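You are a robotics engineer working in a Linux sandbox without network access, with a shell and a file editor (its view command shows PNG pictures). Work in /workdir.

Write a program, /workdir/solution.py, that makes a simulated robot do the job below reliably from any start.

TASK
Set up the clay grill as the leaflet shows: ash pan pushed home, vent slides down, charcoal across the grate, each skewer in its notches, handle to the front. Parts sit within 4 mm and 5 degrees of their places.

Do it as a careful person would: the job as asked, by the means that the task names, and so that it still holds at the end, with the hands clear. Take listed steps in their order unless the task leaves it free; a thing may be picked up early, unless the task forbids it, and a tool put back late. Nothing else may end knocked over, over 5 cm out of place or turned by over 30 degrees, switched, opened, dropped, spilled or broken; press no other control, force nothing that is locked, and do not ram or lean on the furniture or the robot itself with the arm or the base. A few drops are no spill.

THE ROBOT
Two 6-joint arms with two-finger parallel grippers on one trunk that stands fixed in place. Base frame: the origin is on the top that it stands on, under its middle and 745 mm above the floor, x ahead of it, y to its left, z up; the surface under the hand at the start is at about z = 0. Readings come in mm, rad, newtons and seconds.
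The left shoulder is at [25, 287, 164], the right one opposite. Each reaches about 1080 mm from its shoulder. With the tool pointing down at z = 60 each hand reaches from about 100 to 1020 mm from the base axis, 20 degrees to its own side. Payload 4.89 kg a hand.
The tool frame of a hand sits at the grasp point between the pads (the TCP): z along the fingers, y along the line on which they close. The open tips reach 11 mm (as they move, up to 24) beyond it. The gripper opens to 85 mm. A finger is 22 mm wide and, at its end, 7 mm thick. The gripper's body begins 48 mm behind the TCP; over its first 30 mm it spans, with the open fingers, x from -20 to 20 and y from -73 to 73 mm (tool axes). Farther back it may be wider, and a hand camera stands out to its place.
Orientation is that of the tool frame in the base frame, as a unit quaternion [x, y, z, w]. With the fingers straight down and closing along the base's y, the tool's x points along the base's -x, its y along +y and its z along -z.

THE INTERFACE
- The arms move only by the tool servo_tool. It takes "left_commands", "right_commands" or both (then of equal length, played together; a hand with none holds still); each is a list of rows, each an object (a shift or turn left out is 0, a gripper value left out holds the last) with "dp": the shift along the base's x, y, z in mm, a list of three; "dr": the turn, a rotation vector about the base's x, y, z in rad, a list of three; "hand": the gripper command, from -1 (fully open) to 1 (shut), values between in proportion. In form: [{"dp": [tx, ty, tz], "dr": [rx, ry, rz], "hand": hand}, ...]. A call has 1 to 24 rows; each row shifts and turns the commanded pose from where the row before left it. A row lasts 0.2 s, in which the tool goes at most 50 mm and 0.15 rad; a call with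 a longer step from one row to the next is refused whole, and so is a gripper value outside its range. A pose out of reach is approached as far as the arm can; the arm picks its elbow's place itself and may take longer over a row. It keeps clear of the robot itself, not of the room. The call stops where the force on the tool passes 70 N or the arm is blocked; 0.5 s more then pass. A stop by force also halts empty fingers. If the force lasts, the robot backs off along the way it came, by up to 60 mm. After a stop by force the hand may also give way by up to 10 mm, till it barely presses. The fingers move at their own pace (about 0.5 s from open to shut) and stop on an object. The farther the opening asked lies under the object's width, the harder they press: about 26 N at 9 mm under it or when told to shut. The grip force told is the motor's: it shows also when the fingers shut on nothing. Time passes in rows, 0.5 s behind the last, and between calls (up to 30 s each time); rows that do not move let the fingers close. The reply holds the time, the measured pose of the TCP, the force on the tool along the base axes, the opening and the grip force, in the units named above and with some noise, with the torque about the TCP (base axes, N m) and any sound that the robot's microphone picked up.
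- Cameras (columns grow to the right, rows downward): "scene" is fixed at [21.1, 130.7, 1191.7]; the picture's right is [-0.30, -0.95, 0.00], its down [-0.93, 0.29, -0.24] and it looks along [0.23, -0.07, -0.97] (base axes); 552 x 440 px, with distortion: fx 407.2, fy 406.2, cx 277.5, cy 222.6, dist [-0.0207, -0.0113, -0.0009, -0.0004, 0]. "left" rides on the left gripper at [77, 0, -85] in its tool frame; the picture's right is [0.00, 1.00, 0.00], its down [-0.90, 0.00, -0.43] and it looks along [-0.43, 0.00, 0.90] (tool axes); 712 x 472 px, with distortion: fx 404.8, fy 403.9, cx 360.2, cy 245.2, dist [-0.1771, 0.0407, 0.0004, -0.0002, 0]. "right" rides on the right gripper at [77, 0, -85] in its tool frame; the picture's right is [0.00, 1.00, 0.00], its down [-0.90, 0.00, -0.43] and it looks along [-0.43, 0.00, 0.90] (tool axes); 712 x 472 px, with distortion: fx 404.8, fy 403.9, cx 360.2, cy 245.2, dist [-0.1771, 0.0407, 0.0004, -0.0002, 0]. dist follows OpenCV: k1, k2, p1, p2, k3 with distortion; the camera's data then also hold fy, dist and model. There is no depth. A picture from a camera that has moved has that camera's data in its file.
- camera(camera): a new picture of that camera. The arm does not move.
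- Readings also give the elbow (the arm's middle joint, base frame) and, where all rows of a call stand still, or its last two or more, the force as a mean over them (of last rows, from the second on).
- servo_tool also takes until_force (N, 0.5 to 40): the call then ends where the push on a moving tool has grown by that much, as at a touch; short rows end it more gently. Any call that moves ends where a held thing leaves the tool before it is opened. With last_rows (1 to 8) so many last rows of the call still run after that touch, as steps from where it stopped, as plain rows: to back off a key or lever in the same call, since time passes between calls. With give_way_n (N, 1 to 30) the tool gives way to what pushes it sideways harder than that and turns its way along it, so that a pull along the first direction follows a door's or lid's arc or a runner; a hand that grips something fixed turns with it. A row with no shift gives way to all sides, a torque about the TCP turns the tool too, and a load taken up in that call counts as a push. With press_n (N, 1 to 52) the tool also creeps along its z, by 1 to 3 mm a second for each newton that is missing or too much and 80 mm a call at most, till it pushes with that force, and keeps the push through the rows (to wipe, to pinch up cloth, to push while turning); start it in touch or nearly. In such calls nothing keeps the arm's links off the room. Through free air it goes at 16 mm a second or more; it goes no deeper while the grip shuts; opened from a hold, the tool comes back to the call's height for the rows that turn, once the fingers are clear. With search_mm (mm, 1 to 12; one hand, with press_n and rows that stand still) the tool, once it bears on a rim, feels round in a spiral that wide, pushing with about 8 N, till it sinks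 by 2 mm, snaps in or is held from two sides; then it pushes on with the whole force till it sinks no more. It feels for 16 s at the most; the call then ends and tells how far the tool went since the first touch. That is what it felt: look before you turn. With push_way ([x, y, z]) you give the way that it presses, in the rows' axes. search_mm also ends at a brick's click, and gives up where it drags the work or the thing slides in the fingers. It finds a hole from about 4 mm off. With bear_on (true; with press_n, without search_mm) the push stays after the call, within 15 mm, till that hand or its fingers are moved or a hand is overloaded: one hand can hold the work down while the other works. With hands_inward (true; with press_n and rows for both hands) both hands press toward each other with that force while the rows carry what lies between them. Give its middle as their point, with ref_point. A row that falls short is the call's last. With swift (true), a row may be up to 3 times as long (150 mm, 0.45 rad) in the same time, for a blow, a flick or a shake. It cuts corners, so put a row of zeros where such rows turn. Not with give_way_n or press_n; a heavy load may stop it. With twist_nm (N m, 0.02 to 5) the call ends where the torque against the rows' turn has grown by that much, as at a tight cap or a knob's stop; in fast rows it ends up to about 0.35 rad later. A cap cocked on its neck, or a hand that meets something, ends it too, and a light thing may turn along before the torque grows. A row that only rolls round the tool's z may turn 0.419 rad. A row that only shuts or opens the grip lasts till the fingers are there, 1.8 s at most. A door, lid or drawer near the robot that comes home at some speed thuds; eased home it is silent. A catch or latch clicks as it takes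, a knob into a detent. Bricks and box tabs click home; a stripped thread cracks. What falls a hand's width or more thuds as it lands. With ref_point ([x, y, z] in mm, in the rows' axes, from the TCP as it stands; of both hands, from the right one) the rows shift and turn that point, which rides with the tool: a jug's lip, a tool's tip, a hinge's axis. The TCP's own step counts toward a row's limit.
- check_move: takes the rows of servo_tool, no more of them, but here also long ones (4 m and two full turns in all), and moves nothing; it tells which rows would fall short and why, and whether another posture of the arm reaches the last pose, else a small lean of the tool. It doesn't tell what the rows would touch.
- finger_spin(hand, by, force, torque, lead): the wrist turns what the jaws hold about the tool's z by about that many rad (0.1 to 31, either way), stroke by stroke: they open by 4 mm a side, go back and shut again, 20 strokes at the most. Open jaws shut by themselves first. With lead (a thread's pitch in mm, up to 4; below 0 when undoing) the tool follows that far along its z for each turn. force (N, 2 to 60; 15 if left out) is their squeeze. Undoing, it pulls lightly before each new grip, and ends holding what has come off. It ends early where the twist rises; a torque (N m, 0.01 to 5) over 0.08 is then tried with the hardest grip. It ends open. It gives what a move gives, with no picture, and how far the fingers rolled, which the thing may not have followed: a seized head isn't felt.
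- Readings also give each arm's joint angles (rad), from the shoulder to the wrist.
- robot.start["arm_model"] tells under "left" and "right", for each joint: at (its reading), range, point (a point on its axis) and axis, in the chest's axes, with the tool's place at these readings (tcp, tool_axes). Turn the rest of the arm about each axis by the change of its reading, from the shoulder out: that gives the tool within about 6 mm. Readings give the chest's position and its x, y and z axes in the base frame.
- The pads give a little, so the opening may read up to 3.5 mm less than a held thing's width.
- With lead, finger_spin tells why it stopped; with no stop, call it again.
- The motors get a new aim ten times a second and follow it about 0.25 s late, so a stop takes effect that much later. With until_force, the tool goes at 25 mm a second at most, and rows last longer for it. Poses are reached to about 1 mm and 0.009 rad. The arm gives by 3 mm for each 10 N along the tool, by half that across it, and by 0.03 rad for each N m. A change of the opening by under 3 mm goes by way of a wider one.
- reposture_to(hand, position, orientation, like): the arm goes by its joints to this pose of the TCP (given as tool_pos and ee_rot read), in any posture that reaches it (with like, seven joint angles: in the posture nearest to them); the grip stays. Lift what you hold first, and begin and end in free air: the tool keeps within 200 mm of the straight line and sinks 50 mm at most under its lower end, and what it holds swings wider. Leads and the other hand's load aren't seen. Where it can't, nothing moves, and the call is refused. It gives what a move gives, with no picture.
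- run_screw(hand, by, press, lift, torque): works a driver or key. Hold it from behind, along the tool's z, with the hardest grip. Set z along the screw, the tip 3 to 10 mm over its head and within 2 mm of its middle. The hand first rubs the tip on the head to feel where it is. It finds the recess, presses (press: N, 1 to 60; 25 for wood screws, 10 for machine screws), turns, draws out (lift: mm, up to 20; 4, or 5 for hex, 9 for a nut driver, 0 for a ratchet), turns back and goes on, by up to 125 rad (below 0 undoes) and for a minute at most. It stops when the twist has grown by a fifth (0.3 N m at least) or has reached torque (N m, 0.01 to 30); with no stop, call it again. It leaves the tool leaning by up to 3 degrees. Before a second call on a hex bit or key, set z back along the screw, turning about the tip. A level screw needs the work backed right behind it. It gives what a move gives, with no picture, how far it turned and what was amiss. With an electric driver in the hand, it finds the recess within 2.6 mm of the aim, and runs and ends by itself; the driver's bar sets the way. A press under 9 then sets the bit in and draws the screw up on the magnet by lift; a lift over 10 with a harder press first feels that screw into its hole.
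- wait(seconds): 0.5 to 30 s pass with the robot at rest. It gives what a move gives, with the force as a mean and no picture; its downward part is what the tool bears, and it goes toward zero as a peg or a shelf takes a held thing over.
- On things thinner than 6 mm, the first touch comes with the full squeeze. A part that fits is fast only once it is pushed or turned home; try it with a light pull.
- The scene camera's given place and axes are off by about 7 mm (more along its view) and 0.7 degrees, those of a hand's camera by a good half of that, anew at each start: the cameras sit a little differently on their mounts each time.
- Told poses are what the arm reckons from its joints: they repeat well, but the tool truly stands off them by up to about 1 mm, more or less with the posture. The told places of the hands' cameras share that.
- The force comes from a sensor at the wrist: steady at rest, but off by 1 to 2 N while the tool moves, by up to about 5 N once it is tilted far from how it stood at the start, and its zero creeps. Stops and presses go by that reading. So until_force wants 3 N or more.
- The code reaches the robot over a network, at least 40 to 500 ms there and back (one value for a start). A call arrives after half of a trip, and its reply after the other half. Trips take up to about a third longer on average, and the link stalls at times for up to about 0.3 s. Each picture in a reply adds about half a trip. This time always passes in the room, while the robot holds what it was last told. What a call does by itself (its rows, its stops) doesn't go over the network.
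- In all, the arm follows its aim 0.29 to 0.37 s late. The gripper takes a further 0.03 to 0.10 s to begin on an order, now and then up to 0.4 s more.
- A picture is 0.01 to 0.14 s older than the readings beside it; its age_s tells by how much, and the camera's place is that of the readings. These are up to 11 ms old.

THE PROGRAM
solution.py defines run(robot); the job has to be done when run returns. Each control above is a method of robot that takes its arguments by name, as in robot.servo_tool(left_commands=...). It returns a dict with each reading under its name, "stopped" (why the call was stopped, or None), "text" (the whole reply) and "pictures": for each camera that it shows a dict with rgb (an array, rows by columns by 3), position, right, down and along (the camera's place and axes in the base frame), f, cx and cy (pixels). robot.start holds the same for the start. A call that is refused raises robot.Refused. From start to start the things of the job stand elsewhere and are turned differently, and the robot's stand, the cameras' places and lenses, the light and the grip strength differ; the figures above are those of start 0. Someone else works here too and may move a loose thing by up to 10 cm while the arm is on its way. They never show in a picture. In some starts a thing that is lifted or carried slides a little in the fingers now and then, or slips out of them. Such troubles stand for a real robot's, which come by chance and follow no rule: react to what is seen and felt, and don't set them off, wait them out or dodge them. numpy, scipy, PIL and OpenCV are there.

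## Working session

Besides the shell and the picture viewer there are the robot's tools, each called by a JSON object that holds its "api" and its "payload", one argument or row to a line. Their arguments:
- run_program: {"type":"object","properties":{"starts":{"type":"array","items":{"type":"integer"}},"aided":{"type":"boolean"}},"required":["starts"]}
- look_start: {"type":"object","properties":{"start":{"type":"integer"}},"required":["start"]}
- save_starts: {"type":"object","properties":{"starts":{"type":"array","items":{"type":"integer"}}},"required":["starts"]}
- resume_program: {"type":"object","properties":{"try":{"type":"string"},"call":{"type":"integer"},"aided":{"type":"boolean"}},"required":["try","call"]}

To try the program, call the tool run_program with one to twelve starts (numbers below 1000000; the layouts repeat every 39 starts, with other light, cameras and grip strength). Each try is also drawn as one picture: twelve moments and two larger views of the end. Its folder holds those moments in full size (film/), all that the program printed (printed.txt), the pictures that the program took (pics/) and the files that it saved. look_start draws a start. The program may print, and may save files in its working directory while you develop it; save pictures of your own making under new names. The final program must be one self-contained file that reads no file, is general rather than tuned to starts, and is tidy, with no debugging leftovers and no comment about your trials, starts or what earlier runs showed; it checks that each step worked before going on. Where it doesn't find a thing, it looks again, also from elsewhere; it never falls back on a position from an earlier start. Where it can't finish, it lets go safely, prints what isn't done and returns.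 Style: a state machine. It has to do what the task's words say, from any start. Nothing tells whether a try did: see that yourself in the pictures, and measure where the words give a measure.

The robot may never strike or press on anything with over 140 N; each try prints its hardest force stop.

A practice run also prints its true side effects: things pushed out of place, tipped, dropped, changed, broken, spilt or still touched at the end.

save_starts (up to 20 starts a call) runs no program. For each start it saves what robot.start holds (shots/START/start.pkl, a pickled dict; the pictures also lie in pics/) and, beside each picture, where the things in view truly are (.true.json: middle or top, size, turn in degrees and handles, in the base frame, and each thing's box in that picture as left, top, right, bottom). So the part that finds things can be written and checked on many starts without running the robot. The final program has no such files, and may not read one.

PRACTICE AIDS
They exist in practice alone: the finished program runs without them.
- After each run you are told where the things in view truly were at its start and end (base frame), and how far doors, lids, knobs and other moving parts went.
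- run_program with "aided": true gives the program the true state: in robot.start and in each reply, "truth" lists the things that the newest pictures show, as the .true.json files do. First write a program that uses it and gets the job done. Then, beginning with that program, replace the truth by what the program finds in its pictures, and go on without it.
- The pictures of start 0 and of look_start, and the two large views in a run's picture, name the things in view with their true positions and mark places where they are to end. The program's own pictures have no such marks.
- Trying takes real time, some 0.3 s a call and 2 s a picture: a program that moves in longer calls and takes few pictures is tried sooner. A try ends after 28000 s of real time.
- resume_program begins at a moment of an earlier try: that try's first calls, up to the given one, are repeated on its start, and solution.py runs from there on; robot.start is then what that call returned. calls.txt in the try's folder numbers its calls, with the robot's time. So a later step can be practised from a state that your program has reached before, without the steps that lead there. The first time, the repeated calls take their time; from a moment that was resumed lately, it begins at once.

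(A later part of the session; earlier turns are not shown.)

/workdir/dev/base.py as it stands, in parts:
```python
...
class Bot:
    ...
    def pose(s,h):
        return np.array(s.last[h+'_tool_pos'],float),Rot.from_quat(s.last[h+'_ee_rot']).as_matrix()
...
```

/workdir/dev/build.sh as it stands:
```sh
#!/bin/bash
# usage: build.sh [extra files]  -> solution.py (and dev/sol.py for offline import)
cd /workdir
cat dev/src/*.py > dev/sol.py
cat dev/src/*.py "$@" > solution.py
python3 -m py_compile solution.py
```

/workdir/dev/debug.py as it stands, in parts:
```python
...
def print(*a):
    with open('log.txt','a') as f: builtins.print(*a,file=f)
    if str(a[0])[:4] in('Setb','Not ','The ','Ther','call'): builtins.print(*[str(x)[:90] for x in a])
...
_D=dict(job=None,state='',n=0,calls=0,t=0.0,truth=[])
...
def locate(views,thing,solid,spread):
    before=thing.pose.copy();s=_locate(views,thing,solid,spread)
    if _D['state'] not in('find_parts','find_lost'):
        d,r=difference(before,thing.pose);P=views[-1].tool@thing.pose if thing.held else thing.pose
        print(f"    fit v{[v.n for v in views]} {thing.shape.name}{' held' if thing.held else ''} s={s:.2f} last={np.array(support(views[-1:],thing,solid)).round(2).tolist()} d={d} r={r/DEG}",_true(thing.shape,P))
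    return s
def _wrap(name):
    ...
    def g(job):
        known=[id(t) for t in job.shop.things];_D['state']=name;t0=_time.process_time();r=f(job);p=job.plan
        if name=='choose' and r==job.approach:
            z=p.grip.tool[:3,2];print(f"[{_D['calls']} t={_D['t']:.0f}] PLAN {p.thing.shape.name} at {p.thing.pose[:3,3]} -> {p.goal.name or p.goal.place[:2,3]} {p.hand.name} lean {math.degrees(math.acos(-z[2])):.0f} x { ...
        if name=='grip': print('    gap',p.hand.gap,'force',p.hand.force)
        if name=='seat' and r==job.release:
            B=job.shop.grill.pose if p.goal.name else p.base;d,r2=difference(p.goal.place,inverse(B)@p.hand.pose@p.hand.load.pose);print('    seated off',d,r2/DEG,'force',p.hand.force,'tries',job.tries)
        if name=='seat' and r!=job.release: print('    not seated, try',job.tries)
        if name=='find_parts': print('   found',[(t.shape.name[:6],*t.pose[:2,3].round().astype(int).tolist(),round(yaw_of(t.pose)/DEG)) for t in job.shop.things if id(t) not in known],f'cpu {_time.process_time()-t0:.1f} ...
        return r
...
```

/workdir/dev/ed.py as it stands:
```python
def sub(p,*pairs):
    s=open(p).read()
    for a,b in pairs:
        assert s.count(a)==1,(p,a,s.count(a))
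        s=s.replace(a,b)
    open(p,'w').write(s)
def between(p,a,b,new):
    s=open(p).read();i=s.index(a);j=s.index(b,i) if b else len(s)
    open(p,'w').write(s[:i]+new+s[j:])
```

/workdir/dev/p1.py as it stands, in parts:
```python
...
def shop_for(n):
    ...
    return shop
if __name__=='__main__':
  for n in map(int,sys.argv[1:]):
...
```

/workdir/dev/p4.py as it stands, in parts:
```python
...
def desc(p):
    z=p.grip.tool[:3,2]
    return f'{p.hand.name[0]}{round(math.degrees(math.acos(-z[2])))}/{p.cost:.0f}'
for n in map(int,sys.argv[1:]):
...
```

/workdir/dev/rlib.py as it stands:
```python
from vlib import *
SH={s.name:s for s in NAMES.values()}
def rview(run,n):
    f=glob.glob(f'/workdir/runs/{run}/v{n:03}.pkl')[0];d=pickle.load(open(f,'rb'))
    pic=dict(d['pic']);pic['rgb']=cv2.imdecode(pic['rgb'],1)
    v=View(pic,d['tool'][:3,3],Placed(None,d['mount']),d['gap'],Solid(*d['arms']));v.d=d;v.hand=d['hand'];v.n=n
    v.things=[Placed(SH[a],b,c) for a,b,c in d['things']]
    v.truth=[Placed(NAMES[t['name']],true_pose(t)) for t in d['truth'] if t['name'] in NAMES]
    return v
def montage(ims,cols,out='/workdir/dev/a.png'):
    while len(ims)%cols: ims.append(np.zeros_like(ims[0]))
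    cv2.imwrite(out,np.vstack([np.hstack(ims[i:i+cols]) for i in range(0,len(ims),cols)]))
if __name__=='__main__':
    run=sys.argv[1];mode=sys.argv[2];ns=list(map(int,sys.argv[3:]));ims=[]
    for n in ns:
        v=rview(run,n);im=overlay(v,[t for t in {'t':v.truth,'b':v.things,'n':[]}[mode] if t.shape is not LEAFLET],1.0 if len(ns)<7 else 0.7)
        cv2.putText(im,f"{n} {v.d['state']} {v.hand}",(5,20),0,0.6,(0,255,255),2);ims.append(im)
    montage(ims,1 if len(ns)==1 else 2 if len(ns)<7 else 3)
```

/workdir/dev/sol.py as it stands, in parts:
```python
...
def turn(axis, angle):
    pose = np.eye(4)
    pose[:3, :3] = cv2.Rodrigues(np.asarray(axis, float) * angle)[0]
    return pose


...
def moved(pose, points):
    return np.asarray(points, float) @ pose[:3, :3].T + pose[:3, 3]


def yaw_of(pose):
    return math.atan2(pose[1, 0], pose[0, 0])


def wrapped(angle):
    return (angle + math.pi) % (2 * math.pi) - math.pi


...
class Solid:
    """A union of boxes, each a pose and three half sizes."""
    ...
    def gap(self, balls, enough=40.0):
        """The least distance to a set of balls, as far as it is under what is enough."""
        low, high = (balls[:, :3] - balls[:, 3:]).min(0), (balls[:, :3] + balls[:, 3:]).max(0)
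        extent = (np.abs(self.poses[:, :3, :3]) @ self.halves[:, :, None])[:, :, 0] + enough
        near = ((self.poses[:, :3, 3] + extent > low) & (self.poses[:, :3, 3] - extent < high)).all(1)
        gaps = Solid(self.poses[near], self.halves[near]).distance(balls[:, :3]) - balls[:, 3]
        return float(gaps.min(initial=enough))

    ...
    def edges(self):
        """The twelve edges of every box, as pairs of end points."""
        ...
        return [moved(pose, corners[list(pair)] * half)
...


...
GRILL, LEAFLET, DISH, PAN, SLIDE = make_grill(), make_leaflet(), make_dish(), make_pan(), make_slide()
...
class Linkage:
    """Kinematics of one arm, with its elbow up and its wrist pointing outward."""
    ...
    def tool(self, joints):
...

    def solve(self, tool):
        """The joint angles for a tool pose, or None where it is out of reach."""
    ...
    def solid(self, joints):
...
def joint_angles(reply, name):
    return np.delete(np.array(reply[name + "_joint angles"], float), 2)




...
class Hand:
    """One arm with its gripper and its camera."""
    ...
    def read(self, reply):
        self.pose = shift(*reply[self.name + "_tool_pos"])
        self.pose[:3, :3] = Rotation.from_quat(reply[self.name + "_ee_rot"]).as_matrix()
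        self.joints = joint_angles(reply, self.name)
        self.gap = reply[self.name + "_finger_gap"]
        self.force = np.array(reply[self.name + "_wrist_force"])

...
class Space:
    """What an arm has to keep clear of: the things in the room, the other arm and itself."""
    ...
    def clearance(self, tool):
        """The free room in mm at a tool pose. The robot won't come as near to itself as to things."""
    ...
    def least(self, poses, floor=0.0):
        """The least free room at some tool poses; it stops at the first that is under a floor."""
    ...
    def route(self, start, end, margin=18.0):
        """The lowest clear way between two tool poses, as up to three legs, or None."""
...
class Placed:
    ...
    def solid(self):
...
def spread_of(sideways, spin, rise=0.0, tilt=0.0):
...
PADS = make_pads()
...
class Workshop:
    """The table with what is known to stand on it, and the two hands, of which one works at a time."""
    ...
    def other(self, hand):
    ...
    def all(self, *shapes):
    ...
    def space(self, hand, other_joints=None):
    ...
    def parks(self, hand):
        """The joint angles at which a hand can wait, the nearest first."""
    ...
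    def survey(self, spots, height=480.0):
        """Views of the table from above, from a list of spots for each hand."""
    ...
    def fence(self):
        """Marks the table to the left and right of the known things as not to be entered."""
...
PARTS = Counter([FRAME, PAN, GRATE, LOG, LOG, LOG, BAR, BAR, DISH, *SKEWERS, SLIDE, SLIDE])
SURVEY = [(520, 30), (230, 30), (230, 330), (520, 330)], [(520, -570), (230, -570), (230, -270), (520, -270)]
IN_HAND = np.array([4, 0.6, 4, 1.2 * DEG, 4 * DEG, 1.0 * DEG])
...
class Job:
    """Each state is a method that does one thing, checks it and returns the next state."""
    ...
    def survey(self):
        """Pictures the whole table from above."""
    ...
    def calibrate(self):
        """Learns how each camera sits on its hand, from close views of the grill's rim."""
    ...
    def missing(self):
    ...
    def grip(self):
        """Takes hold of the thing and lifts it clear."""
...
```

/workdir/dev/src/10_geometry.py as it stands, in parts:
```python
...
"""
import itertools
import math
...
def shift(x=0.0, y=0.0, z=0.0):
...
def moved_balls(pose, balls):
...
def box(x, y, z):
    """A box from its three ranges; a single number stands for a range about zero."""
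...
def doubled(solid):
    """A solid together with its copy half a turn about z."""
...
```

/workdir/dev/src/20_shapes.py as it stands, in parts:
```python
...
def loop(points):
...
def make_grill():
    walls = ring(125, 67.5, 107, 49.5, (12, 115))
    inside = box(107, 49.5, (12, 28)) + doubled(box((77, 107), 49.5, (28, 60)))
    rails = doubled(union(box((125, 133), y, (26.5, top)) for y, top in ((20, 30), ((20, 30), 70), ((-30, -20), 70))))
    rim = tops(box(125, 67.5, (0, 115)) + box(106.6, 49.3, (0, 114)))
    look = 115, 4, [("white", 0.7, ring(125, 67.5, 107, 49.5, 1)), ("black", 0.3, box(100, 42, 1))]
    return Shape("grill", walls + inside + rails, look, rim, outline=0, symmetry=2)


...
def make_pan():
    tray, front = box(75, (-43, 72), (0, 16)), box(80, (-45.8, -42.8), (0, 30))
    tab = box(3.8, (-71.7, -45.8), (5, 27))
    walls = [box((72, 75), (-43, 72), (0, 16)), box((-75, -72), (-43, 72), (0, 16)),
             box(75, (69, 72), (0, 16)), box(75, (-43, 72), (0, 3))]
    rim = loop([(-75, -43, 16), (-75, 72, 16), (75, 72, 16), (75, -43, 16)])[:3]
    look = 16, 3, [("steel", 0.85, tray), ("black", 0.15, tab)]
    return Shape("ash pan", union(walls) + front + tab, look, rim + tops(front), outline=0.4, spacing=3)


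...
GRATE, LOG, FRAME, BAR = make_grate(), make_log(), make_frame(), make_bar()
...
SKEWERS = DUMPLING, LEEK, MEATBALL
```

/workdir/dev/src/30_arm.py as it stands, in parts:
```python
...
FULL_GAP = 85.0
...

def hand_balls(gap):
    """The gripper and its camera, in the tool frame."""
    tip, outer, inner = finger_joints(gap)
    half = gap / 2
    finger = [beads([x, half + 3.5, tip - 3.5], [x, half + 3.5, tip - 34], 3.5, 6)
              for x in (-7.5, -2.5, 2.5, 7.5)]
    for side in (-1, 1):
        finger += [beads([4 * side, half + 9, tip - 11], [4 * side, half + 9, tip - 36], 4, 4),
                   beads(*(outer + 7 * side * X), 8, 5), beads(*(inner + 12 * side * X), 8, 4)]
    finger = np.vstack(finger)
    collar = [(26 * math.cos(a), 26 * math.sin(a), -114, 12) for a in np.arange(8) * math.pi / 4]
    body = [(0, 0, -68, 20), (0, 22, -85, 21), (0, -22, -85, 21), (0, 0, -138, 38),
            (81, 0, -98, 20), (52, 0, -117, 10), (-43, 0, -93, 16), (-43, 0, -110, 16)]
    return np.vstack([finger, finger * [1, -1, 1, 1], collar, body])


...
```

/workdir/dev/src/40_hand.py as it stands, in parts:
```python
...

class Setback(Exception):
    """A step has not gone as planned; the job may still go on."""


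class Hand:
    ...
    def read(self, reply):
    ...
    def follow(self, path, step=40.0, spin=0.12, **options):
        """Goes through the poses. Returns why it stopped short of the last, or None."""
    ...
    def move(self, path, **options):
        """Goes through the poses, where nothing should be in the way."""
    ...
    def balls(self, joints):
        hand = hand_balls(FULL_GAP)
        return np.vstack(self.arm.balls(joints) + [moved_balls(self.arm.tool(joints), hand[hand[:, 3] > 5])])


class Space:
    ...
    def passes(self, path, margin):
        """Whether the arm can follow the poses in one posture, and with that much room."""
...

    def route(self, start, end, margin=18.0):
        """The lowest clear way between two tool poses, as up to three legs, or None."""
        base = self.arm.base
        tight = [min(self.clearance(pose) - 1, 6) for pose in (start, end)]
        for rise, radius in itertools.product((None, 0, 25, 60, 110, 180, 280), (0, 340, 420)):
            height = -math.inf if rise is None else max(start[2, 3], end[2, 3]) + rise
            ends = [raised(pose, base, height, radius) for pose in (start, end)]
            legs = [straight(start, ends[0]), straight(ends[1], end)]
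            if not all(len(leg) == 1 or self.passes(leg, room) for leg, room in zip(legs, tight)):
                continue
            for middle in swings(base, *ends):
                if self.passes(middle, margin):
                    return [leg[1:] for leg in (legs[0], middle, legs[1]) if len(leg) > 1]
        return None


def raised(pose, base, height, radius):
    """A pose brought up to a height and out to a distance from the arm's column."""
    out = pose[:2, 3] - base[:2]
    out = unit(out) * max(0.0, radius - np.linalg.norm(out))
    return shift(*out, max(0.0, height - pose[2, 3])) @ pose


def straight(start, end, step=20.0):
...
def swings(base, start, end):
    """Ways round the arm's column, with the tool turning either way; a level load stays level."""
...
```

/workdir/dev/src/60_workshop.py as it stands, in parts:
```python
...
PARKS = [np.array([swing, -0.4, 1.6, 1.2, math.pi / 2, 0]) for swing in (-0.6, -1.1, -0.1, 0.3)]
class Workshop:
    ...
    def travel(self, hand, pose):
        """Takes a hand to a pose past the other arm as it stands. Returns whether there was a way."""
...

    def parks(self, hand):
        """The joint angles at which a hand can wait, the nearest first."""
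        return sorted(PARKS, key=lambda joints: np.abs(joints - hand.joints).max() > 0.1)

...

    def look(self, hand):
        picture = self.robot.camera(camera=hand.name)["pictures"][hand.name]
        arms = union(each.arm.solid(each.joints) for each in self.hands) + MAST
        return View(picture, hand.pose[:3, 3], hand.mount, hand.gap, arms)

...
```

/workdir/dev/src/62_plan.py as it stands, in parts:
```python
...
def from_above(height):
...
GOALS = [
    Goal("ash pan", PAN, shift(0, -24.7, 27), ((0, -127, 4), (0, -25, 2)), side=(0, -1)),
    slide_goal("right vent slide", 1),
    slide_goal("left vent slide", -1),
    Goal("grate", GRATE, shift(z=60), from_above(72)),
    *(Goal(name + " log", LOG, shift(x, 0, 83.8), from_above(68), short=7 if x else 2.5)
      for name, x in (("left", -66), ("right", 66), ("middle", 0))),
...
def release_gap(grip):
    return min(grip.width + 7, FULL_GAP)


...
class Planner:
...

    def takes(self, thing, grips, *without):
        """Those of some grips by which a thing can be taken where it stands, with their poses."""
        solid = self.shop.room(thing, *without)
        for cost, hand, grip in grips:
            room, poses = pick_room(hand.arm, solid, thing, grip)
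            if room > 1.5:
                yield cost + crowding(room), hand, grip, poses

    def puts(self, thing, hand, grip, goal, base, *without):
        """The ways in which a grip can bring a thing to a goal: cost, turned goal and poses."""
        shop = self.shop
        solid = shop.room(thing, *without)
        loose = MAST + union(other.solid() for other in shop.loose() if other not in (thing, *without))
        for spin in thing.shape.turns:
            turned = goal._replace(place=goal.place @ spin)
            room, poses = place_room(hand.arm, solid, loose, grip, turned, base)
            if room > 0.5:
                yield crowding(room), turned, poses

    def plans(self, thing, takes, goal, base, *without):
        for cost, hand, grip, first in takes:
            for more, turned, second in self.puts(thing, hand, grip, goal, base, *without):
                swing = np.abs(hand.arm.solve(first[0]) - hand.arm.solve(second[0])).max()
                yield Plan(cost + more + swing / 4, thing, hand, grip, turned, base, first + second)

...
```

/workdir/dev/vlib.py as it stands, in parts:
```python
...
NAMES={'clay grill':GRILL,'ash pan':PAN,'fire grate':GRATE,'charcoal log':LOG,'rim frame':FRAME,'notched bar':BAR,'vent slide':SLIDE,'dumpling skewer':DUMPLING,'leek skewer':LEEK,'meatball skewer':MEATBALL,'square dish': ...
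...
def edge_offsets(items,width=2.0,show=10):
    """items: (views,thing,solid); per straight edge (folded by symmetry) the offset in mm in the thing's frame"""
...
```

View /workdir/dev/a.png

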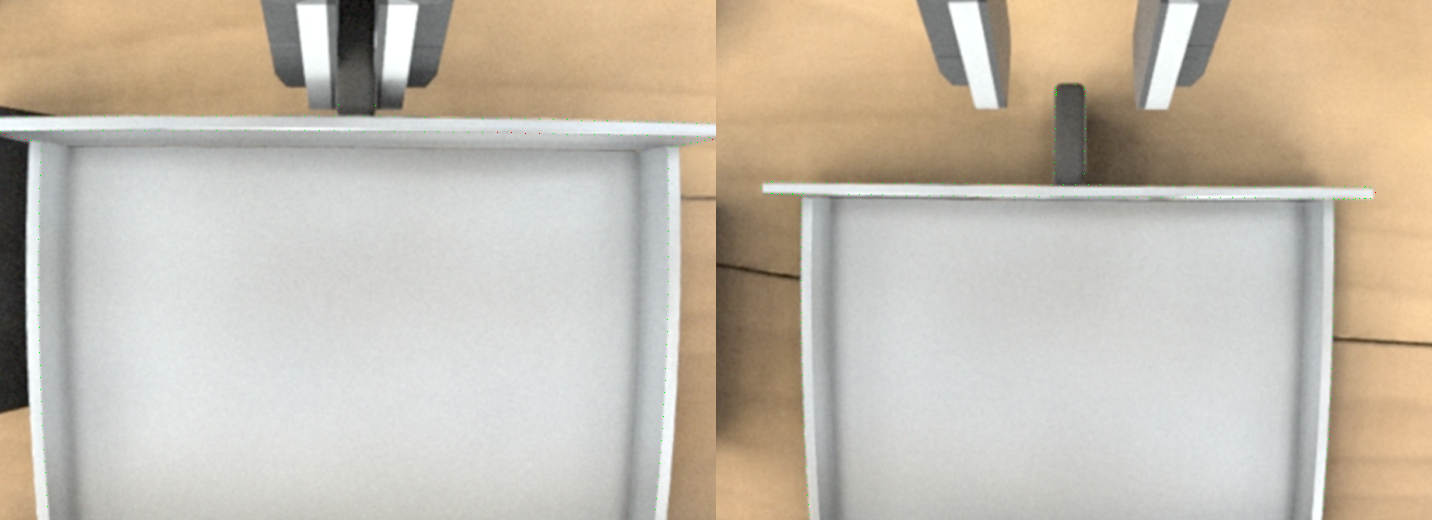

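```bash
cd /workdir/dev && python3 - <<'E'
from ed import *
sub('src/20_shapes.py',("""    rim = loop([(-75, -43, 16), (-75, 72, 16), (75, 72, 16), (75, -43, 16)])[:3]
""","""    rim = [edge for x, y in ((75, 72), (72, 69))
           for edge in loop([(-x, -43, 16), (-x, y, 16), (x, y, 16), (x, -43, 16)])[:3]]
"""))
sub('debug.py',("if _D['state'] not in('find_parts','find_lost'):","if _D['state'] not in('find_parts','find_lost') and thing.shape is not PADS:"))
E
./build.sh dev/debug.py; cat > e1.py <<'E'
from rlib import *
import re
def seq(run):
    n=1
    while glob.glob(f'/workdir/runs/{run}/v{n:03}.pkl'):
        yield rview(run,n);n+=1
shape=SH[sys.argv[1]];items=[]
for run in sys.argv[2:]:
    V=list(seq(run))
    for a,b in zip(V,V[1:]):
        if a.d['state']==b.d['state']=='approach' and b.gap<84.5 or a.d['state']==b.d['state']=='approach' and shape is GRATE:
            for t in b.things:
                if t.shape is shape and np.linalg.norm(t.pose[:3,3]-b.tool[:3,3])<130:
                    t.pose[2,3]=t.shape.height+(5 if shape in SKEWERS else 0);s=locate([a,b],t,Solid(),spread_of(2,1));items.append(([a,b],t,Solid()));print(run,a.n,round(s,2))
    for v in V:
        for t in v.things:
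            if t.held and t.shape is shape and v.d['state']=='align':
                s=locate([v],t,Solid(),IN_HAND);P=v.tool@t.pose
                tr=[x for x in v.d['truth'] if NAMES.get(x['name']) is shape]
                mid=np.array(shape.solid.edges()).reshape(-1,3);mid=moved(P,(mid.min(0)+mid.max(0))/2)
                if tr: print(run,v.n,'held',round(s,2),min((mid-x['centre'] for x in tr),key=np.linalg.norm))
edge_offsets(items,show=14)
E
python3 e1.py "ash pan" 014_start15 014_start18 014_start1 013_start4
```

```text
014_start15 15 0.94
014_start15 17 held 0.96 [0.77 0.21 1.37]
014_start15 18 held 0.96 [0.28 0.39 1.23]
014_start18 15 0.97
014_start18 17 held 0.97 [1.11 0.4  1.05]
014_start1 15 0.94
014_start1 17 held 0.97 [0.3  0.11 0.63]
014_start1 18 held 0.97 [ 0.31 -0.89  0.26]
013_start4 15 0.77
013_start4 17 held 0.98 [0.88 0.36 0.48]
013_start4 18 held 0.98 [ 1.21 -0.45  0.76]
    (75.0, '.', 16.0) 978 trust 0.84 offset [0.24 0.   0.28] res 0.33
    ('.', -45.8, 30.0) 520 trust 0.87 offset [0.   0.1  0.28] res 0.29
    (72.0, '.', 16.0) 487 trust 0.8 offset [0.01 0.   0.51] res 0.31
    ('.', -42.8, 30.0) 467 trust 0.84 offset [ 0.   -0.09 -0.29] res 0.4
    ('.', -45.8, 0.0) 293 trust 0.73 offset [ 0.   -0.05  0.33] res 0.39
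    (3.8, '.', 27.0) 126 trust 0.86 offset [ 0.06  0.   -0.01] res 0.35
    (80.0, -45.8, '.') 118 trust 0.57 offset [-0.03  0.36  0.  ] res 0.96
    (3.8, -71.7, '.') 56 trust 0.84 offset [0.07 0.03 0.  ] res 0.37
    (80.0, -42.8, '.') 39 trust 0.58 offset [-0.09 -0.24  0.  ] res 0.84
    (80.0, '.', 30.0) 32 trust 0.9 offset [-0.01  0.    0.04] res 0.18
    (3.8, '.', 5.0) 24 trust 0.76 offset [0.05 0.   0.  ] res 0.23
    ('.', -71.7, 27.0) 16 trust 0.58 offset [ 0.   -0.54  0.07] res 0.23
```

```bash
cd /workdir/dev && cat > sim.py <<'E'
"""planning-level simulation: python3 sim.py [-v] N.."""
import sol
from p1 import *
class Fake:
    class Refused(Exception): pass
    def __init__(s,start):
        s.start=start;s.K={h:Linkage(start,h) for h in('left','right')};s.rows=0
        s.P={h:Hand(s,h).pose for h in s.K};s.gap={h:85.0 for h in s.K};s.J={h:joint_angles(start,h) for h in s.K}
    def reply(s,stop=None):
        r={'stopped':stop,'text':''}
        for h in s.K:
            r[h+'_tool_pos']=s.P[h][:3,3];r[h+'_ee_rot']=Rotation.from_matrix(s.P[h][:3,:3]).as_quat();r[h+'_finger_gap']=s.gap[h]
            r[h+'_joint angles']=np.insert(s.J[h],2,0);r[h+'_wrist_force']=[0,0,0]
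        return r
    def wait(s,**k): return s.reply()
    def check_move(s,**k): return s.reply()
    def servo_tool(s,left_commands=None,right_commands=None,**k):
        h='left' if left_commands else 'right'
        for row in left_commands or right_commands:
            s.rows+=1
            if 'hand' in row:
                g=42.5*(1-row['hand']);s.gap[h]=g if g>0.5 else s.job.plan.grip.width
            if 'dp' in row:
                P=turn(row['dr'],1)@s.P[h];P[:3,3]=s.P[h][:3,3]+row['dp'];J=s.K[h].solve(P)
                if J is None or np.abs(J-s.J[h]).max()>0.9: return s.reply('fell short (sim)')
                s.P[h]=P;s.J[h]=J
        return s.reply()
def desc(p):
    z=p.grip.tool[:3,2]
    return f'{p.hand.name[0]}{round(math.degrees(math.acos(-z[2])))}/{p.cost:.0f}'
def simulate(n,out,edit=None):
    shop0=shop_for(n);r=Fake(shop0.robot.start);job=Job(r);r.job=job;shop=job.shop
    shop.things=shop0.things;shop.fence();g=shop.all(GRILL)[0]
    if abs(wrapped(yaw_of(g.pose)+math.pi/2))>1.5 and not hasattr(Job,'turn_grill'): g.pose=g.pose@turn(Z,math.pi)
    if edit: edit(shop)
    sol.locate=lambda *a:1.0;sol.support=lambda *a:(1.0,100);sol.calibrate_by_grill=lambda *a:1.0
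    Workshop.look=lambda s,h:type('V',(),dict(mount=h.mount))()
    sol.print=lambda *a:out.append('<'+' '.join(map(str,a))+'>')
    job.views=shop.survey(SURVEY);job.calibrate();shop.grill=g
    for s in set(job.missing()): PARTS[s]-=job.missing()[s]
    if not hasattr(Job,'_choose'): Job._choose=Job.choose
    def choose(j):
        r=Job._choose(j);p=j.plan
        if r==j.approach: out.append(p.goal.name.split()[-1][:3]+':'+desc(p) if p.goal.name else f'[{p.thing.shape.name.split()[-1]} {desc(p)} ->{(p.base@p.goal.place)[:2,3].round()}]')
        return r
    Job.choose=choose
    job.survey=job.choose
    job.run();return job
if __name__=='__main__':
  P0=PARTS.copy()
  for n in map(int,sys.argv[1:]):
    out=[];t0=time.time();PARTS.clear();PARTS.update(P0);job=simulate(n,out)
    print(n,round(time.time()-t0),job.robot.rows,' '.join(out).replace('<The grill is set up.>','OK'),flush=True)
E
python3 sim.py 15 18
```

```text
15 20 884 pan:l30/4 <Setback: there is no way to the ash pan> pan:l26/4 <Setback: there is no way to the ash pan> pan:l35/4 <Setback: there is no way to the ash pan> pan:l22/4 sli:l25/3 sli:l10/6 gra:l20/4 log:l0/3 log:r0/3 <There is no way to bring the middle log to its place.> <Not done: middle log, rim frame, back bar, front bar, dumpling skewer, leek skewer, meatball skewer>
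18 11 656 pan:l30/4 <Setback: there is no way to the ash pan> pan:l26/4 sli:l25/3 sli:l10/5 <Setback: there is no way to the vent slide> sli:r10/5 gra:r0/2 <Setback: there is no way to the grate> gra:r0/2 <Setback: there is no way to the grate> gra:r10/3 <Setback: there is no way to the grate> gra:r10/3 <Setback: there is no way to the grate> gra:r10/3 <Setback: there is no way to the grate> gra:r10/3 <Setback: there is no way to the grate> <Not done: grate, left log, right log, middle log, rim frame, back bar, front bar, dumpling skewer, leek skewer, meatball skewer>
```

```bash
cd /workdir/dev && cat > d1.py <<'E'
from sim import *
orig=Workshop.reach;cnt=[0]
def reach(self,hand,pose,then=()):
    r=orig(self,hand,pose,then)
    if not r and len(then) and cnt[0]<6:
        cnt[0]+=1;other=self.other(hand)
        print(hand.name,pose[:3,3],hand.aim[:3,3],hand.arm.solve(pose))
        for j in self.parks(other):
            sp=self.space(hand,j);arms=Space(hand.arm,Solid(),sp.other,[85]);own=Space(hand.arm,Solid(),None,[85])
            print('   ',j[0],np.array([arms.clearance(p) for p in [pose,*then]]).round(),round(own.least([pose,*then])),round(sp.clearance(pose)),sp.route(hand.aim,pose) is not None)
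    return r
Workshop.reach=reach
for n in sys.argv[1:]: cnt[0]=0;simulate(int(n),[])
E
python3 d1.py 15 18
```

```text
left [103.78 103.37 151.63] [426.35 122.49 263.07] [ 1.39 -0.28  2.43  2.2   2.09 -1.66]
    -0.6 [30. 30. 30. 30. 30. 30. 30. 30. 30. 30. 30. 30. 30.] 30 12 False
    -1.1 [30. 30. 30. 30. 30. 30. 30. 30. 30. 30. 30. 30. 30.] 30 12 False
    -0.1 [30. 30. 30. 30. 30. 30. 30. 30. 30. 30. 30. 30. 30.] 30 12 False
    0.3 [30. 30. 30. 30. 30. 30. 30. 30. 30. 30. 30. 30. 30.] 30 12 False
left [139.97 107.17  88.6 ] [426.35 122.49 263.07] [ 1.27 -0.13  2.56  2.55  2.08 -1.79]
    -0.6 [30. 30. 30. 30. 30. 30. 30. 30. 30. 30. 30. 30. 30.] 30 16 False
    -1.1 [30. 30. 30. 30. 30. 30. 30. 30. 30. 30. 30. 30. 30.] 30 16 False
    -0.1 [30. 30. 30. 30. 30. 30. 30. 30. 30. 30. 30. 30. 30.] 30 16 False
    0.3 [30. 30. 30. 30. 30. 30. 30. 30. 30. 30. 30. 30. 30.] 30 16 False
left [113.34 104.37 156.54] [426.35 122.49 263.07] [ 1.31 -0.32  2.43  2.18  2.02 -1.74]
    -0.6 [30. 30. 30. 30. 30. 30. 30. 30. 30. 30. 30. 30. 30.] 30 15 False
    -1.1 [30. 30. 30. 30. 30. 30. 30. 30. 30. 30. 30. 30. 30.] 30 15 False
    -0.1 [30. 30. 30. 30. 30. 30. 30. 30. 30. 30. 30. 30. 30.] 30 15 False
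    0.3 [30. 30. 30. 30. 30. 30. 30. 30. 30. 30. 30. 30. 30.] 30 15 False
left [145.07 107.71  91.13] [426.35 122.49 263.07] [ 1.21 -0.17  2.56  2.51  2.01 -1.86]
    -0.6 [30. 30. 30. 30. 30. 30. 30. 30. 30. 30. 30. 30. 30.] 30 23 False
    -1.1 [30. 30. 30. 30. 30. 30. 30. 30. 30. 30. 30. 30. 30.] 30 23 False
    -0.1 [30. 30. 30. 30. 30. 30. 30. 30. 30. 30. 30. 30. 30.] 30 23 False
    0.3 [30. 30. 30. 30. 30. 30. 30. 30. 30. 30. 30. 30. 30.] 30 23 False
left [ 92.37 102.17 144.51] [426.35 122.49 263.07] [ 1.48 -0.22  2.43  2.2   2.18 -1.55]
    -0.6 [30. 30. 30. 30. 30. 30. 30. 30. 30. 30. 30. 30. 30.] 30 12 False
    -1.1 [30. 30. 30. 30. 30. 30. 30. 30. 30. 30. 30. 30. 30.] 30 12 False
    -0.1 [30. 30. 30. 30. 30. 30. 30. 30. 30. 30. 30. 30. 30.] 30 12 False
    0.3 [30. 30. 30. 30. 30. 30. 30. 30. 30. 30. 30. 30. 30.] 30 12 False
left [133.89 106.53  84.89] [426.35 122.49 263.07] [ 1.35 -0.07  2.56  2.57  2.18 -1.71]
    -0.6 [30. 30. 30. 30. 30. 30. 30. 30. 30. 30. 30. 30. 30.] 30 13 False
    -1.1 [30. 30. 30. 30. 30. 30. 30. 30. 30. 30. 30. 30. 30.] 30 13 False
    -0.1 [30. 30. 30. 30. 30. 30. 30. 30. 30. 30. 30. 30. 30.] 30 13 False
    0.3 [30. 30. 30. 30. 30. 30. 30. 30. 30. 30. 30. 30. 30.] 30 13 False
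left [134.13  87.93 151.63] [510.35  60.49 263.07] [ 1.25 -0.34  2.55  2.54  1.99 -2.26]
    -0.6 [30. 30. 30. 30. 30. 30. 30. 30. 30. 30. 30. 30. 30.] 30 30 False
    -1.1 [30. 30. 30. 30. 30. 30. 30. 30. 30. 30. 30. 30. 30.] 30 30 False
    -0.1 [30. 30. 30. 30. 30. 30. 30. 30. 30. 30. 30. 30. 30.] 30 30 False
    0.3 [30. 30. 30. 30. 30. 30. 30. 30. 30. 30. 30. 30. 30.] 30 30 False
left [168.93  77.29  88.6 ] [510.35  60.49 263.07] [ 1.14 -0.08  2.63  2.91  1.95 -2.37]
    -0.6 [30. 30. 30. 30. 30. 30. 30. 30. 30. 30. 30. 30. 30.] 30 30 False
    -1.1 [30. 30. 30. 30. 30. 30. 30. 30. 30. 30. 30. 30. 30.] 30 30 False
    -0.1 [30. 30. 30. 30. 30. 30. 30. 30. 30. 30. 30. 30. 30.] 30 30 False
    0.3 [30. 30. 30. 30. 30. 30. 30. 30. 30. 30. 30. 30. 30.] 30 30 False
left [143.33  85.12 156.54] [510.35  60.49 263.07] [ 1.17 -0.36  2.52  2.46  1.91 -2.32]
    -0.6 [30. 30. 30. 30. 30. 30. 30. 30. 30. 30. 30. 30. 30.] 30 30 False
    -1.1 [30. 30. 30. 30. 30. 30. 30. 30. 30. 30. 30. 30. 30.] 30 30 False
    -0.1 [30. 30. 30. 30. 30. 30. 30. 30. 30. 30. 30. 30. 30.] 30 30 False
    0.3 [30. 30. 30. 30. 30. 30. 30. 30. 30. 30. 30. 30. 30.] 30 30 False
left [ 436.38 -147.65  122.14] [ 457.01 -187.26  124.05] [0.75 0.46 1.64 2.25 1.47 2.56]
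    -0.6 [30. 30. 30. 30. 30. 30. 30. 30. 30. 30. 30. 30.] 30 30 False
    -1.1 [30. 30. 30. 30. 30. 30. 30. 30. 30. 30. 30. 30.] 30 30 False
    -0.1 [30. 30. 30. 30. 30. 30. 30. 30. 30. 30. 30. 30.] 30 30 False
    0.3 [30. 30. 30. 30. 30. 30. 30. 30. 30. 30. 30. 30.] 30 30 False
left [ 437.18 -151.1   102.05] [ 457.01 -187.26  124.05] [0.76 0.5  1.65 2.29 1.47 2.56]
    -0.6 [30. 30. 30. 30. 30. 30. 30. 30. 30. 30. 30. 30.] 30 30 False
    -1.1 [30. 30. 30. 30. 30. 30. 30. 30. 30. 30. 30. 30.] 30 30 False
    -0.1 [30. 30. 30. 30. 30. 30. 30. 30. 30. 30. 30. 30.] 30 30 False
    0.3 [30. 30. 30. 30. 30. 30. 30. 30. 30. 30. 30. 30.] 30 30 False
right [215.   311.   174.51] [491.47 238.11 137.89] [1.18 0.64 1.16 1.8  1.57 1.09]
    -0.6 [-151. -164. -181. -218. -191. -210.   30.   30.   30.   30.   30.] 30 -151 False
    -1.1 [-189. -204. -200. -200. -198. -201.   30.   30.   30.   30.   30.] 30 -189 False
    -0.1 [ -25.  -97. -112. -123. -117. -111.   30.   30.   30.   30.   30.] 30 -25 False
    0.3 [-52. -20. -30. -37. -33. -29.  30.  30.  30.  30.  30.] 30 -52 False
```

```bash
cd /workdir/dev && python3 - <<'E'
from ed import *
between('src/40_hand.py','    def route(self','def raised(','''    def route(self, start, end):
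        """A clear way between two tool poses, as a list of legs, or None."""
        return self.low_route(start, end) or self.winding_route(start, end)

    def low_route(self, start, end):
        """The lowest clear way that goes up, round the arm's column and down."""
        base = self.arm.base
        tight = [min(self.clearance(pose) - 1, 6) for pose in (start, end)]
        for rise, radius in itertools.product((None, 0, 25, 60, 110, 180), (0, 340, 420)):
            height = -math.inf if rise is None else max(start[2, 3], end[2, 3]) + rise
            ends = [raised(pose, base, height, radius) for pose in (start, end)]
            legs = [straight(start, ends[0]), straight(ends[1], end)]
            if not all(len(leg) == 1 or self.passes(leg, room) for leg, room in zip(legs, tight)):
                continue
            for middle in swings(base, *ends):
                if self.passes(middle, MARGIN):
                    return [leg[1:] for leg in (legs[0], middle, legs[1]) if len(leg) > 1]
        return None

    def winding_route(self, start, end):
        """A way where two trees of joint moves meet, grown at random from its two ends."""
        ends = [self.arm.solve(pose) for pose in (start, end)]
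        if any(joints is None for joints in ends):
            return None
        rooms = [min(self.clearance(pose) - 1, 6) for pose in (start, end)]

        def free(joints):
            need = min(MARGIN, *(room + 50 * stride(joints, own) for room, own in zip(rooms, ends)))
            return self.clearance(self.arm.tool(joints)) >= need

        def advance(tree, aim):
            way = min(tree, key=lambda way: stride(way[-1], aim))
            steps = list(itertools.takewhile(free, joint_line(way[-1], aim)))
            tree += [way + [joints] for joints in steps[::-6]]
            return way + steps[-1:]

        random = np.random.default_rng(0)
        trees = [[ends[0]]], [[ends[1]]]
        for attempt in range(300):
            side, aim = attempt % 2, ends[0] + random.random() * (ends[1] - ends[0])
            aim += random.normal((0, -0.2, -0.1, -0.3, 0, 0), (0.5, 0.25, 0.35, 0.2, 0.2, 1.2))
            aim[3] = aim[1] + aim[2] + random.normal(0, 0.3)
            first = advance(trees[side], aim)
            second = advance(trees[1 - side], first[-1])
            if stride(first[-1], second[-1]) < 1e-6:
                way = (first + second[-2::-1])[::1 - 2 * side]
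                legs = []
                while len(way) > 1:
                    skip = next((i for i in range(len(way) - 1, 1, -1)
                                 if all(map(free, joint_line(way[0], way[i])))), 1)
                    legs.append([self.arm.tool(joints) for joints in joint_line(way[0], way[skip])])
                    way = way[skip:]
                return legs + [[end]]
        return None


def stride(first, second):
    """How far apart two sets of joint angles are, with the wrist counting less."""
    return float(np.linalg.norm((first - second) * (1, 1, 0.8, 0.45, 0.35, 0.3)))


def joint_line(start, end):
    return np.linspace(start, end, math.ceil(stride(start, end) / 0.033) + 1)[1:]


''')
sub('src/40_hand.py',("class Setback(Exception):","MARGIN = 18.0\n\n\nclass Setback(Exception):"))
between('src/60_workshop.py','    def parks(self','    def look(self','''    def parks(self, hand, poses=()):
        """The joint angles at which a hand can wait while the other is at some poses, the present ones first."""
        for joints in sorted(PARKS, key=lambda joints: np.abs(joints - hand.joints).max() > 0.1):
            if Space(self.other(hand).arm, Solid(), hand.balls(joints), [FULL_GAP]).least(poses, 2) >= 2:
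                yield joints

    def park(self, hand, joints):
        return np.abs(joints - hand.joints).max() < 0.1 or self.travel(hand, hand.arm.tool(joints))

    def reach(self, hand, pose, then=()):
        """Takes a hand to a pose, with the other arm clear of it and of the poses to follow.

        Returns whether there was a way.
        """
        other = self.other(hand)
        for joints in self.parks(other, [pose, *then]):
            space = self.space(hand, joints)
            legs = space.clearance(pose) >= 1 and space.route(hand.aim, pose)
            if legs and self.park(other, joints):
                for leg in legs:
                    hand.move(leg)
                return True
        return False

''')
sub('src/62_plan.py',("""            if room > 1.5:
""","""            if room > 1.5 and self.can_wait(hand, poses):
"""),("""            if room > 0.5:
""","""            if room > 0.5 and self.can_wait(hand, poses):
"""),("""    def takes(self""",'''    def can_wait(self, hand, poses):
        """Whether the other arm has a place to wait while a hand goes through some poses."""
        return any(True for _ in self.shop.parks(self.shop.other(hand), [poses[0], *poses[-2:]]))

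    def takes(self'''),("turned, base, first + second)","turned, base, first)"),("min(grip.width + 7, FULL_GAP)","min(grip.width + 5, FULL_GAP)"),
("shift(0, -24.7, 27)","shift(0, -24.7, 26)"),("((0, -127, 4), (0, -25, 2))","((0, -127, 5), (0, -25, 3))"),('shift(z=60), from_above(72)','shift(z=58), from_above(74)'),("shift(x, 0, 83.8), from_above(68)","shift(x, 0, 81.8), from_above(70)"))
sub('src/20_shapes.py',("(12, 28)) + doubled(box((77, 107), 49.5, (28, 60)))","(12, 26)) + doubled(box((77, 107), 49.5, (26, 58)))"))
s=open('src/40_hand.py').read()
sub('src/40_hand.py',("""        hand = hand_balls(FULL_GAP)
        return np.vstack(self.arm.balls(joints) + [moved_balls(self.arm.tool(joints), hand[hand[:, 3] > 5])])""","""        hand = hand_balls(FULL_GAP)
        return np.vstack(self.arm.balls(joints) + [moved_balls(self.arm.tool(joints), hand[hand[:, 3] > 5])])"""))
sub('src/30_arm.py',("def hand_balls(gap):","@functools.lru_cache(maxsize=200)\ndef hand_balls(gap):"))
sub('src/10_geometry.py',("import itertools","import functools\nimport itertools"))
E
./build.sh dev/debug.py; export OMP_NUM_THREADS=1 OPENBLAS_NUM_THREADS=1; (python3 sim.py $(seq 0 2 38) > sim0.txt 2>&1 &) ; timeout 560 python3 sim.py $(seq 1 2 38) > sim1.txt 2>&1; cat sim0.txt sim1.txt | sort -n | cut -c1-420
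```

```text
0 13 1827 pan:r22/4 sli:r25/3 sli:l0/8 gra:r0/3 log:l0/3 log:r0/3 log:l0/7 fra:r28/7 bar:r25/5 bar:l25/5 ske:l15/9 <There is no way to bring the leek skewer to its place.> <Not done: leek skewer, meatball skewer>
1 12 1889 pan:l30/4 sli:l25/3 sli:r0/7 gra:r10/3 log:l0/3 log:l0/3 log:r30/10 fra:l28/7 bar:l25/5 bar:l25/5 ske:l20/4 ske:l20/6 ske:l20/4 OK
2 3 550 pan:l22/4 sli:l25/3 <There is no way to bring the left vent slide to its place.> <Not done: left vent slide, grate, left log, right log, middle log, rim frame, back bar, front bar, dumpling skewer, leek skewer, meatball skewer>
3 7 1228 pan:l30/4 sli:r25/3 sli:r0/7 gra:l0/2 log:l10/5 log:r20/8 <There is no way to bring the middle log to its place.> <Not done: middle log, rim frame, back bar, front bar, dumpling skewer, leek skewer, meatball skewer>
4 13 1926 pan:l22/4 sli:l25/3 sli:r10/4 gra:r10/3 log:l0/3 log:l0/3 log:r0/7 fra:r28/7 bar:l25/5 bar:l25/5 ske:l0/7 ske:l10/6 ske:l10/5 OK
5 13 2019 pan:r30/4 sli:l25/3 [slide l0/10 ->[ 560. -193.]] sli:r25/3 gra:r10/3 log:l0/3 log:l0/3 log:r10/8 fra:r28/7 bar:r25/5 bar:l25/5 ske:l10/5 ske:l10/6 ske:l20/4 OK
6 5 1171 pan:r15/8 sli:l25/3 sli:r0/8 gra:r10/3 log:l0/3 <There is no way to bring the right log to its place.> <Not done: right log, middle log, rim frame, back bar, front bar, dumpling skewer, leek skewer, meatball skewer>
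7 17 2049 pan:r30/4 sli:l25/3 [slide l0/10 ->[ 560. -198.]] sli:r25/3 gra:r0/2 log:l0/3 log:l0/3 log:l0/7 fra:l28/7 bar:l25/5 bar:l25/5 ske:l20/4 ske:l10/6 ske:l20/4 OK
8 8 1270 pan:l30/4 sli:l25/3 [slide l0/10 ->[ 360. -149.]] sli:r25/3 gra:r0/2 log:l0/3 log:l0/3 <There is no way to bring the middle log to its place.> <Not done: middle log, rim frame, back bar, front bar, dumpling skewer, leek skewer, meatball skewer>
9 2 520 pan:r30/4 sli:r10/6 <There is no way to bring the left vent slide to its place.> <Not done: left vent slide, grate, left log, right log, middle log, rim frame, back bar, front bar, dumpling skewer, leek skewer, meatball skewer>
10 16 2000 pan:l30/4 sli:l25/3 [slide l0/11 ->[ 600. -162.]] sli:r25/3 gra:r0/2 log:l0/3 log:l0/3 log:l0/7 fra:r28/7 bar:r25/5 bar:r25/5 ske:l20/4 ske:r20/7 ske:l20/4 OK
11 16 2000 pan:r30/4 sli:r25/3 [slide l0/10 ->[ 480. -188.]] sli:l25/3 gra:l20/4 log:l0/3 log:r0/3 log:r30/10 fra:r28/7 bar:r25/5 bar:l25/5 ske:l20/4 ske:l10/6 ske:l20/4 OK
12 16 2125 [pan l0/11 ->[280.  29.]] pan:r30/4 sli:l25/3 sli:r25/3 gra:r10/3 log:r0/3 log:r0/3 log:l10/8 fra:r28/7 bar:r25/5 bar:l25/5 ske:l0/7 ske:l0/8 ske:r20/6 OK
13 15 1758 pan:l22/4 sli:l25/3 sli:l25/3 gra:r0/2 log:l0/3 log:r0/3 log:l20/9 fra:r28/7 bar:l25/5 bar:l25/5 ske:l20/4 <There is no way to bring the leek skewer to its place.> <Not done: leek skewer, meatball skewer>
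14 10 1756 pan:l10/6 sli:r25/3 sli:r0/7 gra:r0/2 log:r0/3 log:r10/5 log:r30/10 fra:r28/7 bar:r25/5 bar:r25/5 ske:r20/5 ske:r0/10 ske:r20/4 OK
15 16 1815 pan:l30/4 sli:l25/3 sli:l10/5 gra:r20/4 log:l0/3 log:r0/3 log:r0/7 fra:r28/7 bar:r25/5 bar:l25/5 ske:l10/5 ske:l0/8 ske:l20/4 OK
16 14 2048 pan:r22/4 sli:r25/3 sli:r25/3 gra:r0/2 log:r0/3 log:l10/4 log:r20/9 fra:r28/7 bar:r25/5 bar:r25/5 ske:r10/6 ske:r10/7 ske:l10/5 OK
17 12 1943 pan:l10/6 sli:l25/3 sli:r25/3 gra:r10/4 log:l0/3 log:l0/3 log:r20/9 fra:r28/7 bar:l25/5 bar:r25/5 ske:l20/4 ske:l20/5 ske:r20/4 OK
18 11 1979 pan:l30/4 sli:l25/3 sli:l10/5 gra:r0/2 log:r0/3 log:l10/5 log:r10/8 fra:r28/7 bar:l25/5 bar:r25/5 ske:r30/11 ske:l10/6 ske:l20/4 OK
19 10 1402 pan:r18/5 sli:l25/3 [slide l0/11 ->[ 560. -160.]] sli:l25/3 gra:r0/2 log:r0/3 [log l30/8 ->[ 240. -280.]] log:l0/3 <There is no way to bring the middle log to its place.> <Not done: middle log, rim frame, back bar, front bar, dumpling skewer, leek skewer, meatball skewer>
20 15 2269 pan:l10/7 sli:r25/3 sli:l10/5 gra:r10/3 log:l0/3 log:r0/3 [log r45/14 ->[ 240. -183.]] log:l0/7 fra:r28/7 bar:r25/5 bar:l25/5 ske:l20/4 ske:l10/6 ske:l20/4 OK
21 6 1099 pan:l30/4 sli:l25/3 sli:l20/3 gra:r0/2 log:l20/9 <There is no way to bring the right log to its place.> <Not done: right log, middle log, rim frame, back bar, front bar, dumpling skewer, leek skewer, meatball skewer>
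22 3 601 pan:l22/4 sli:l25/3 sli:l10/4 <There is no way to bring the grate to its place.> <Not done: grate, left log, right log, middle log, rim frame, back bar, front bar, dumpling skewer, leek skewer, meatball skewer>
23 14 2112 pan:l22/6 sli:l25/3 [slide l0/11 ->[ 360. -245.]] sli:l25/3 gra:l10/3 log:r0/3 log:r10/5 log:l10/8 fra:r28/7 bar:r25/5 bar:l25/5 ske:l10/5 ske:r20/5 ske:l20/4 OK
24 12 2039 pan:r22/4 sli:l25/3 sli:l0/13 gra:l10/3 log:l0/3 log:r0/3 log:l20/12 fra:l28/7 bar:l25/5 bar:r0/8 ske:l10/6 ske:l30/11 ske:l10/5 OK
25 11 2023 pan:l30/4 sli:l25/3 sli:r10/4 gra:r0/2 log:l0/3 log:r0/3 log:l30/11 fra:r28/7 bar:l25/5 bar:r25/5 ske:l20/4 ske:l10/6 ske:l20/4 OK
26 18 2315 pan:l30/4 sli:l25/3 sli:r10/7 gra:r0/2 log:l0/3 log:l0/3 [log l30/12 ->[ 280. -306.]] log:l0/7 fra:r28/7 bar:r25/5 bar:l25/5 ske:l10/5 ske:r10/7 ske:l10/5 OK
27 15 2114 pan:l22/5 sli:l25/3 [slide l0/11 ->[ 480. -187.]] sli:r25/3 gra:r0/2 log:l0/3 log:r0/3 log:l20/9 fra:r28/7 bar:r25/5 bar:l25/5 ske:l10/5 ske:l0/8 ske:l20/4 OK
28 13 1569 pan:l26/4 sli:l25/3 sli:l20/6 gra:l20/4 log:l0/3 log:l0/3 log:l0/7 fra:r28/7 bar:l25/5 bar:l25/5 ske:l20/4 <There is no way to bring the leek skewer to its place.> <Not done: leek skewer, meatball skewer>
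29 11 1990 pan:l10/6 sli:r25/3 sli:r10/8 gra:r0/2 log:r0/3 [log l30/10 ->[ 280. -415.]] log:r10/5 [log r30/12 ->[ 240. -615.]] log:r0/7 fra:r28/7 bar:r25/5 bar:r25/5 ske:r20/4 ske:r0/9 ske:r10/4 OK
30 13 2088 pan:r26/4 sli:r25/3 [slide l0/11 ->[ 520. -321.]] sli:r25/3 gra:r0/2 log:l0/3 log:l0/4 log:r10/8 fra:r28/7 bar:r25/5 bar:r25/5 ske:l10/5 ske:l10/6 ske:l20/4 OK
31 14 2140 pan:l22/5 sli:l25/3 [slide l0/10 ->[ 440. -186.]] sli:r25/3 gra:r10/3 log:l0/3 log:l0/3 log:r10/8 fra:r28/7 bar:r25/5 bar:l25/5 ske:l20/4 ske:r20/6 ske:l20/4 OK
32 14 2251 pan:l10/6 sli:r25/3 sli:r20/4 gra:r0/2 log:l0/3 log:r0/3 log:l10/8 fra:r28/7 bar:r25/5 bar:l32/7 ske:r10/6 ske:r10/7 ske:l10/5 OK
33 13 1733 pan:l30/4 sli:l25/3 sli:l25/4 gra:r0/2 log:l0/3 log:l0/3 log:r0/7 fra:r28/7 bar:r25/5 bar:l25/5 ske:l20/4 ske:l20/5 ske:l20/4 OK
34 13 1982 [pan l0/11 ->[ 280. -241.]] pan:l26/4 sli:r25/3 sli:r25/3 gra:r0/2 log:r0/3 log:r20/8 [log r30/14 ->[ 280. -361.]] log:r10/8 fra:r28/7 bar:r25/5 bar:r25/5 ske:r20/4 ske:r20/4 ske:r0/8 OK
35 12 2234 pan:l18/5 sli:l25/3 [slide l0/10 ->[ 320. -180.]] sli:r25/3 gra:r10/3 log:l0/3 log:l0/3 log:r20/9 fra:r28/7 bar:l25/7 bar:r0/8 ske:l20/4 ske:r20/5 ske:l20/4 OK
36 14 2133 pan:r22/5 sli:l25/3 sli:l10/4 gra:r20/4 log:l0/3 log:r0/3 log:l0/7 fra:r28/7 bar:r25/5 bar:l25/5 ske:l20/4 ske:l20/5 ske:r20/4 OK
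37 11 1364 [log l0/4 ->[600.  27.]] pan:r26/4 sli:r25/3 [slide l0/11 ->[ 520. -213.]] sli:r25/3 gra:l20/4 log:l0/3 log:l0/3 <There is no way to bring the middle log to its place.> <Not done: middle log, rim frame, back bar, front bar, dumpling skewer, leek skewer, meatball skewer>
```

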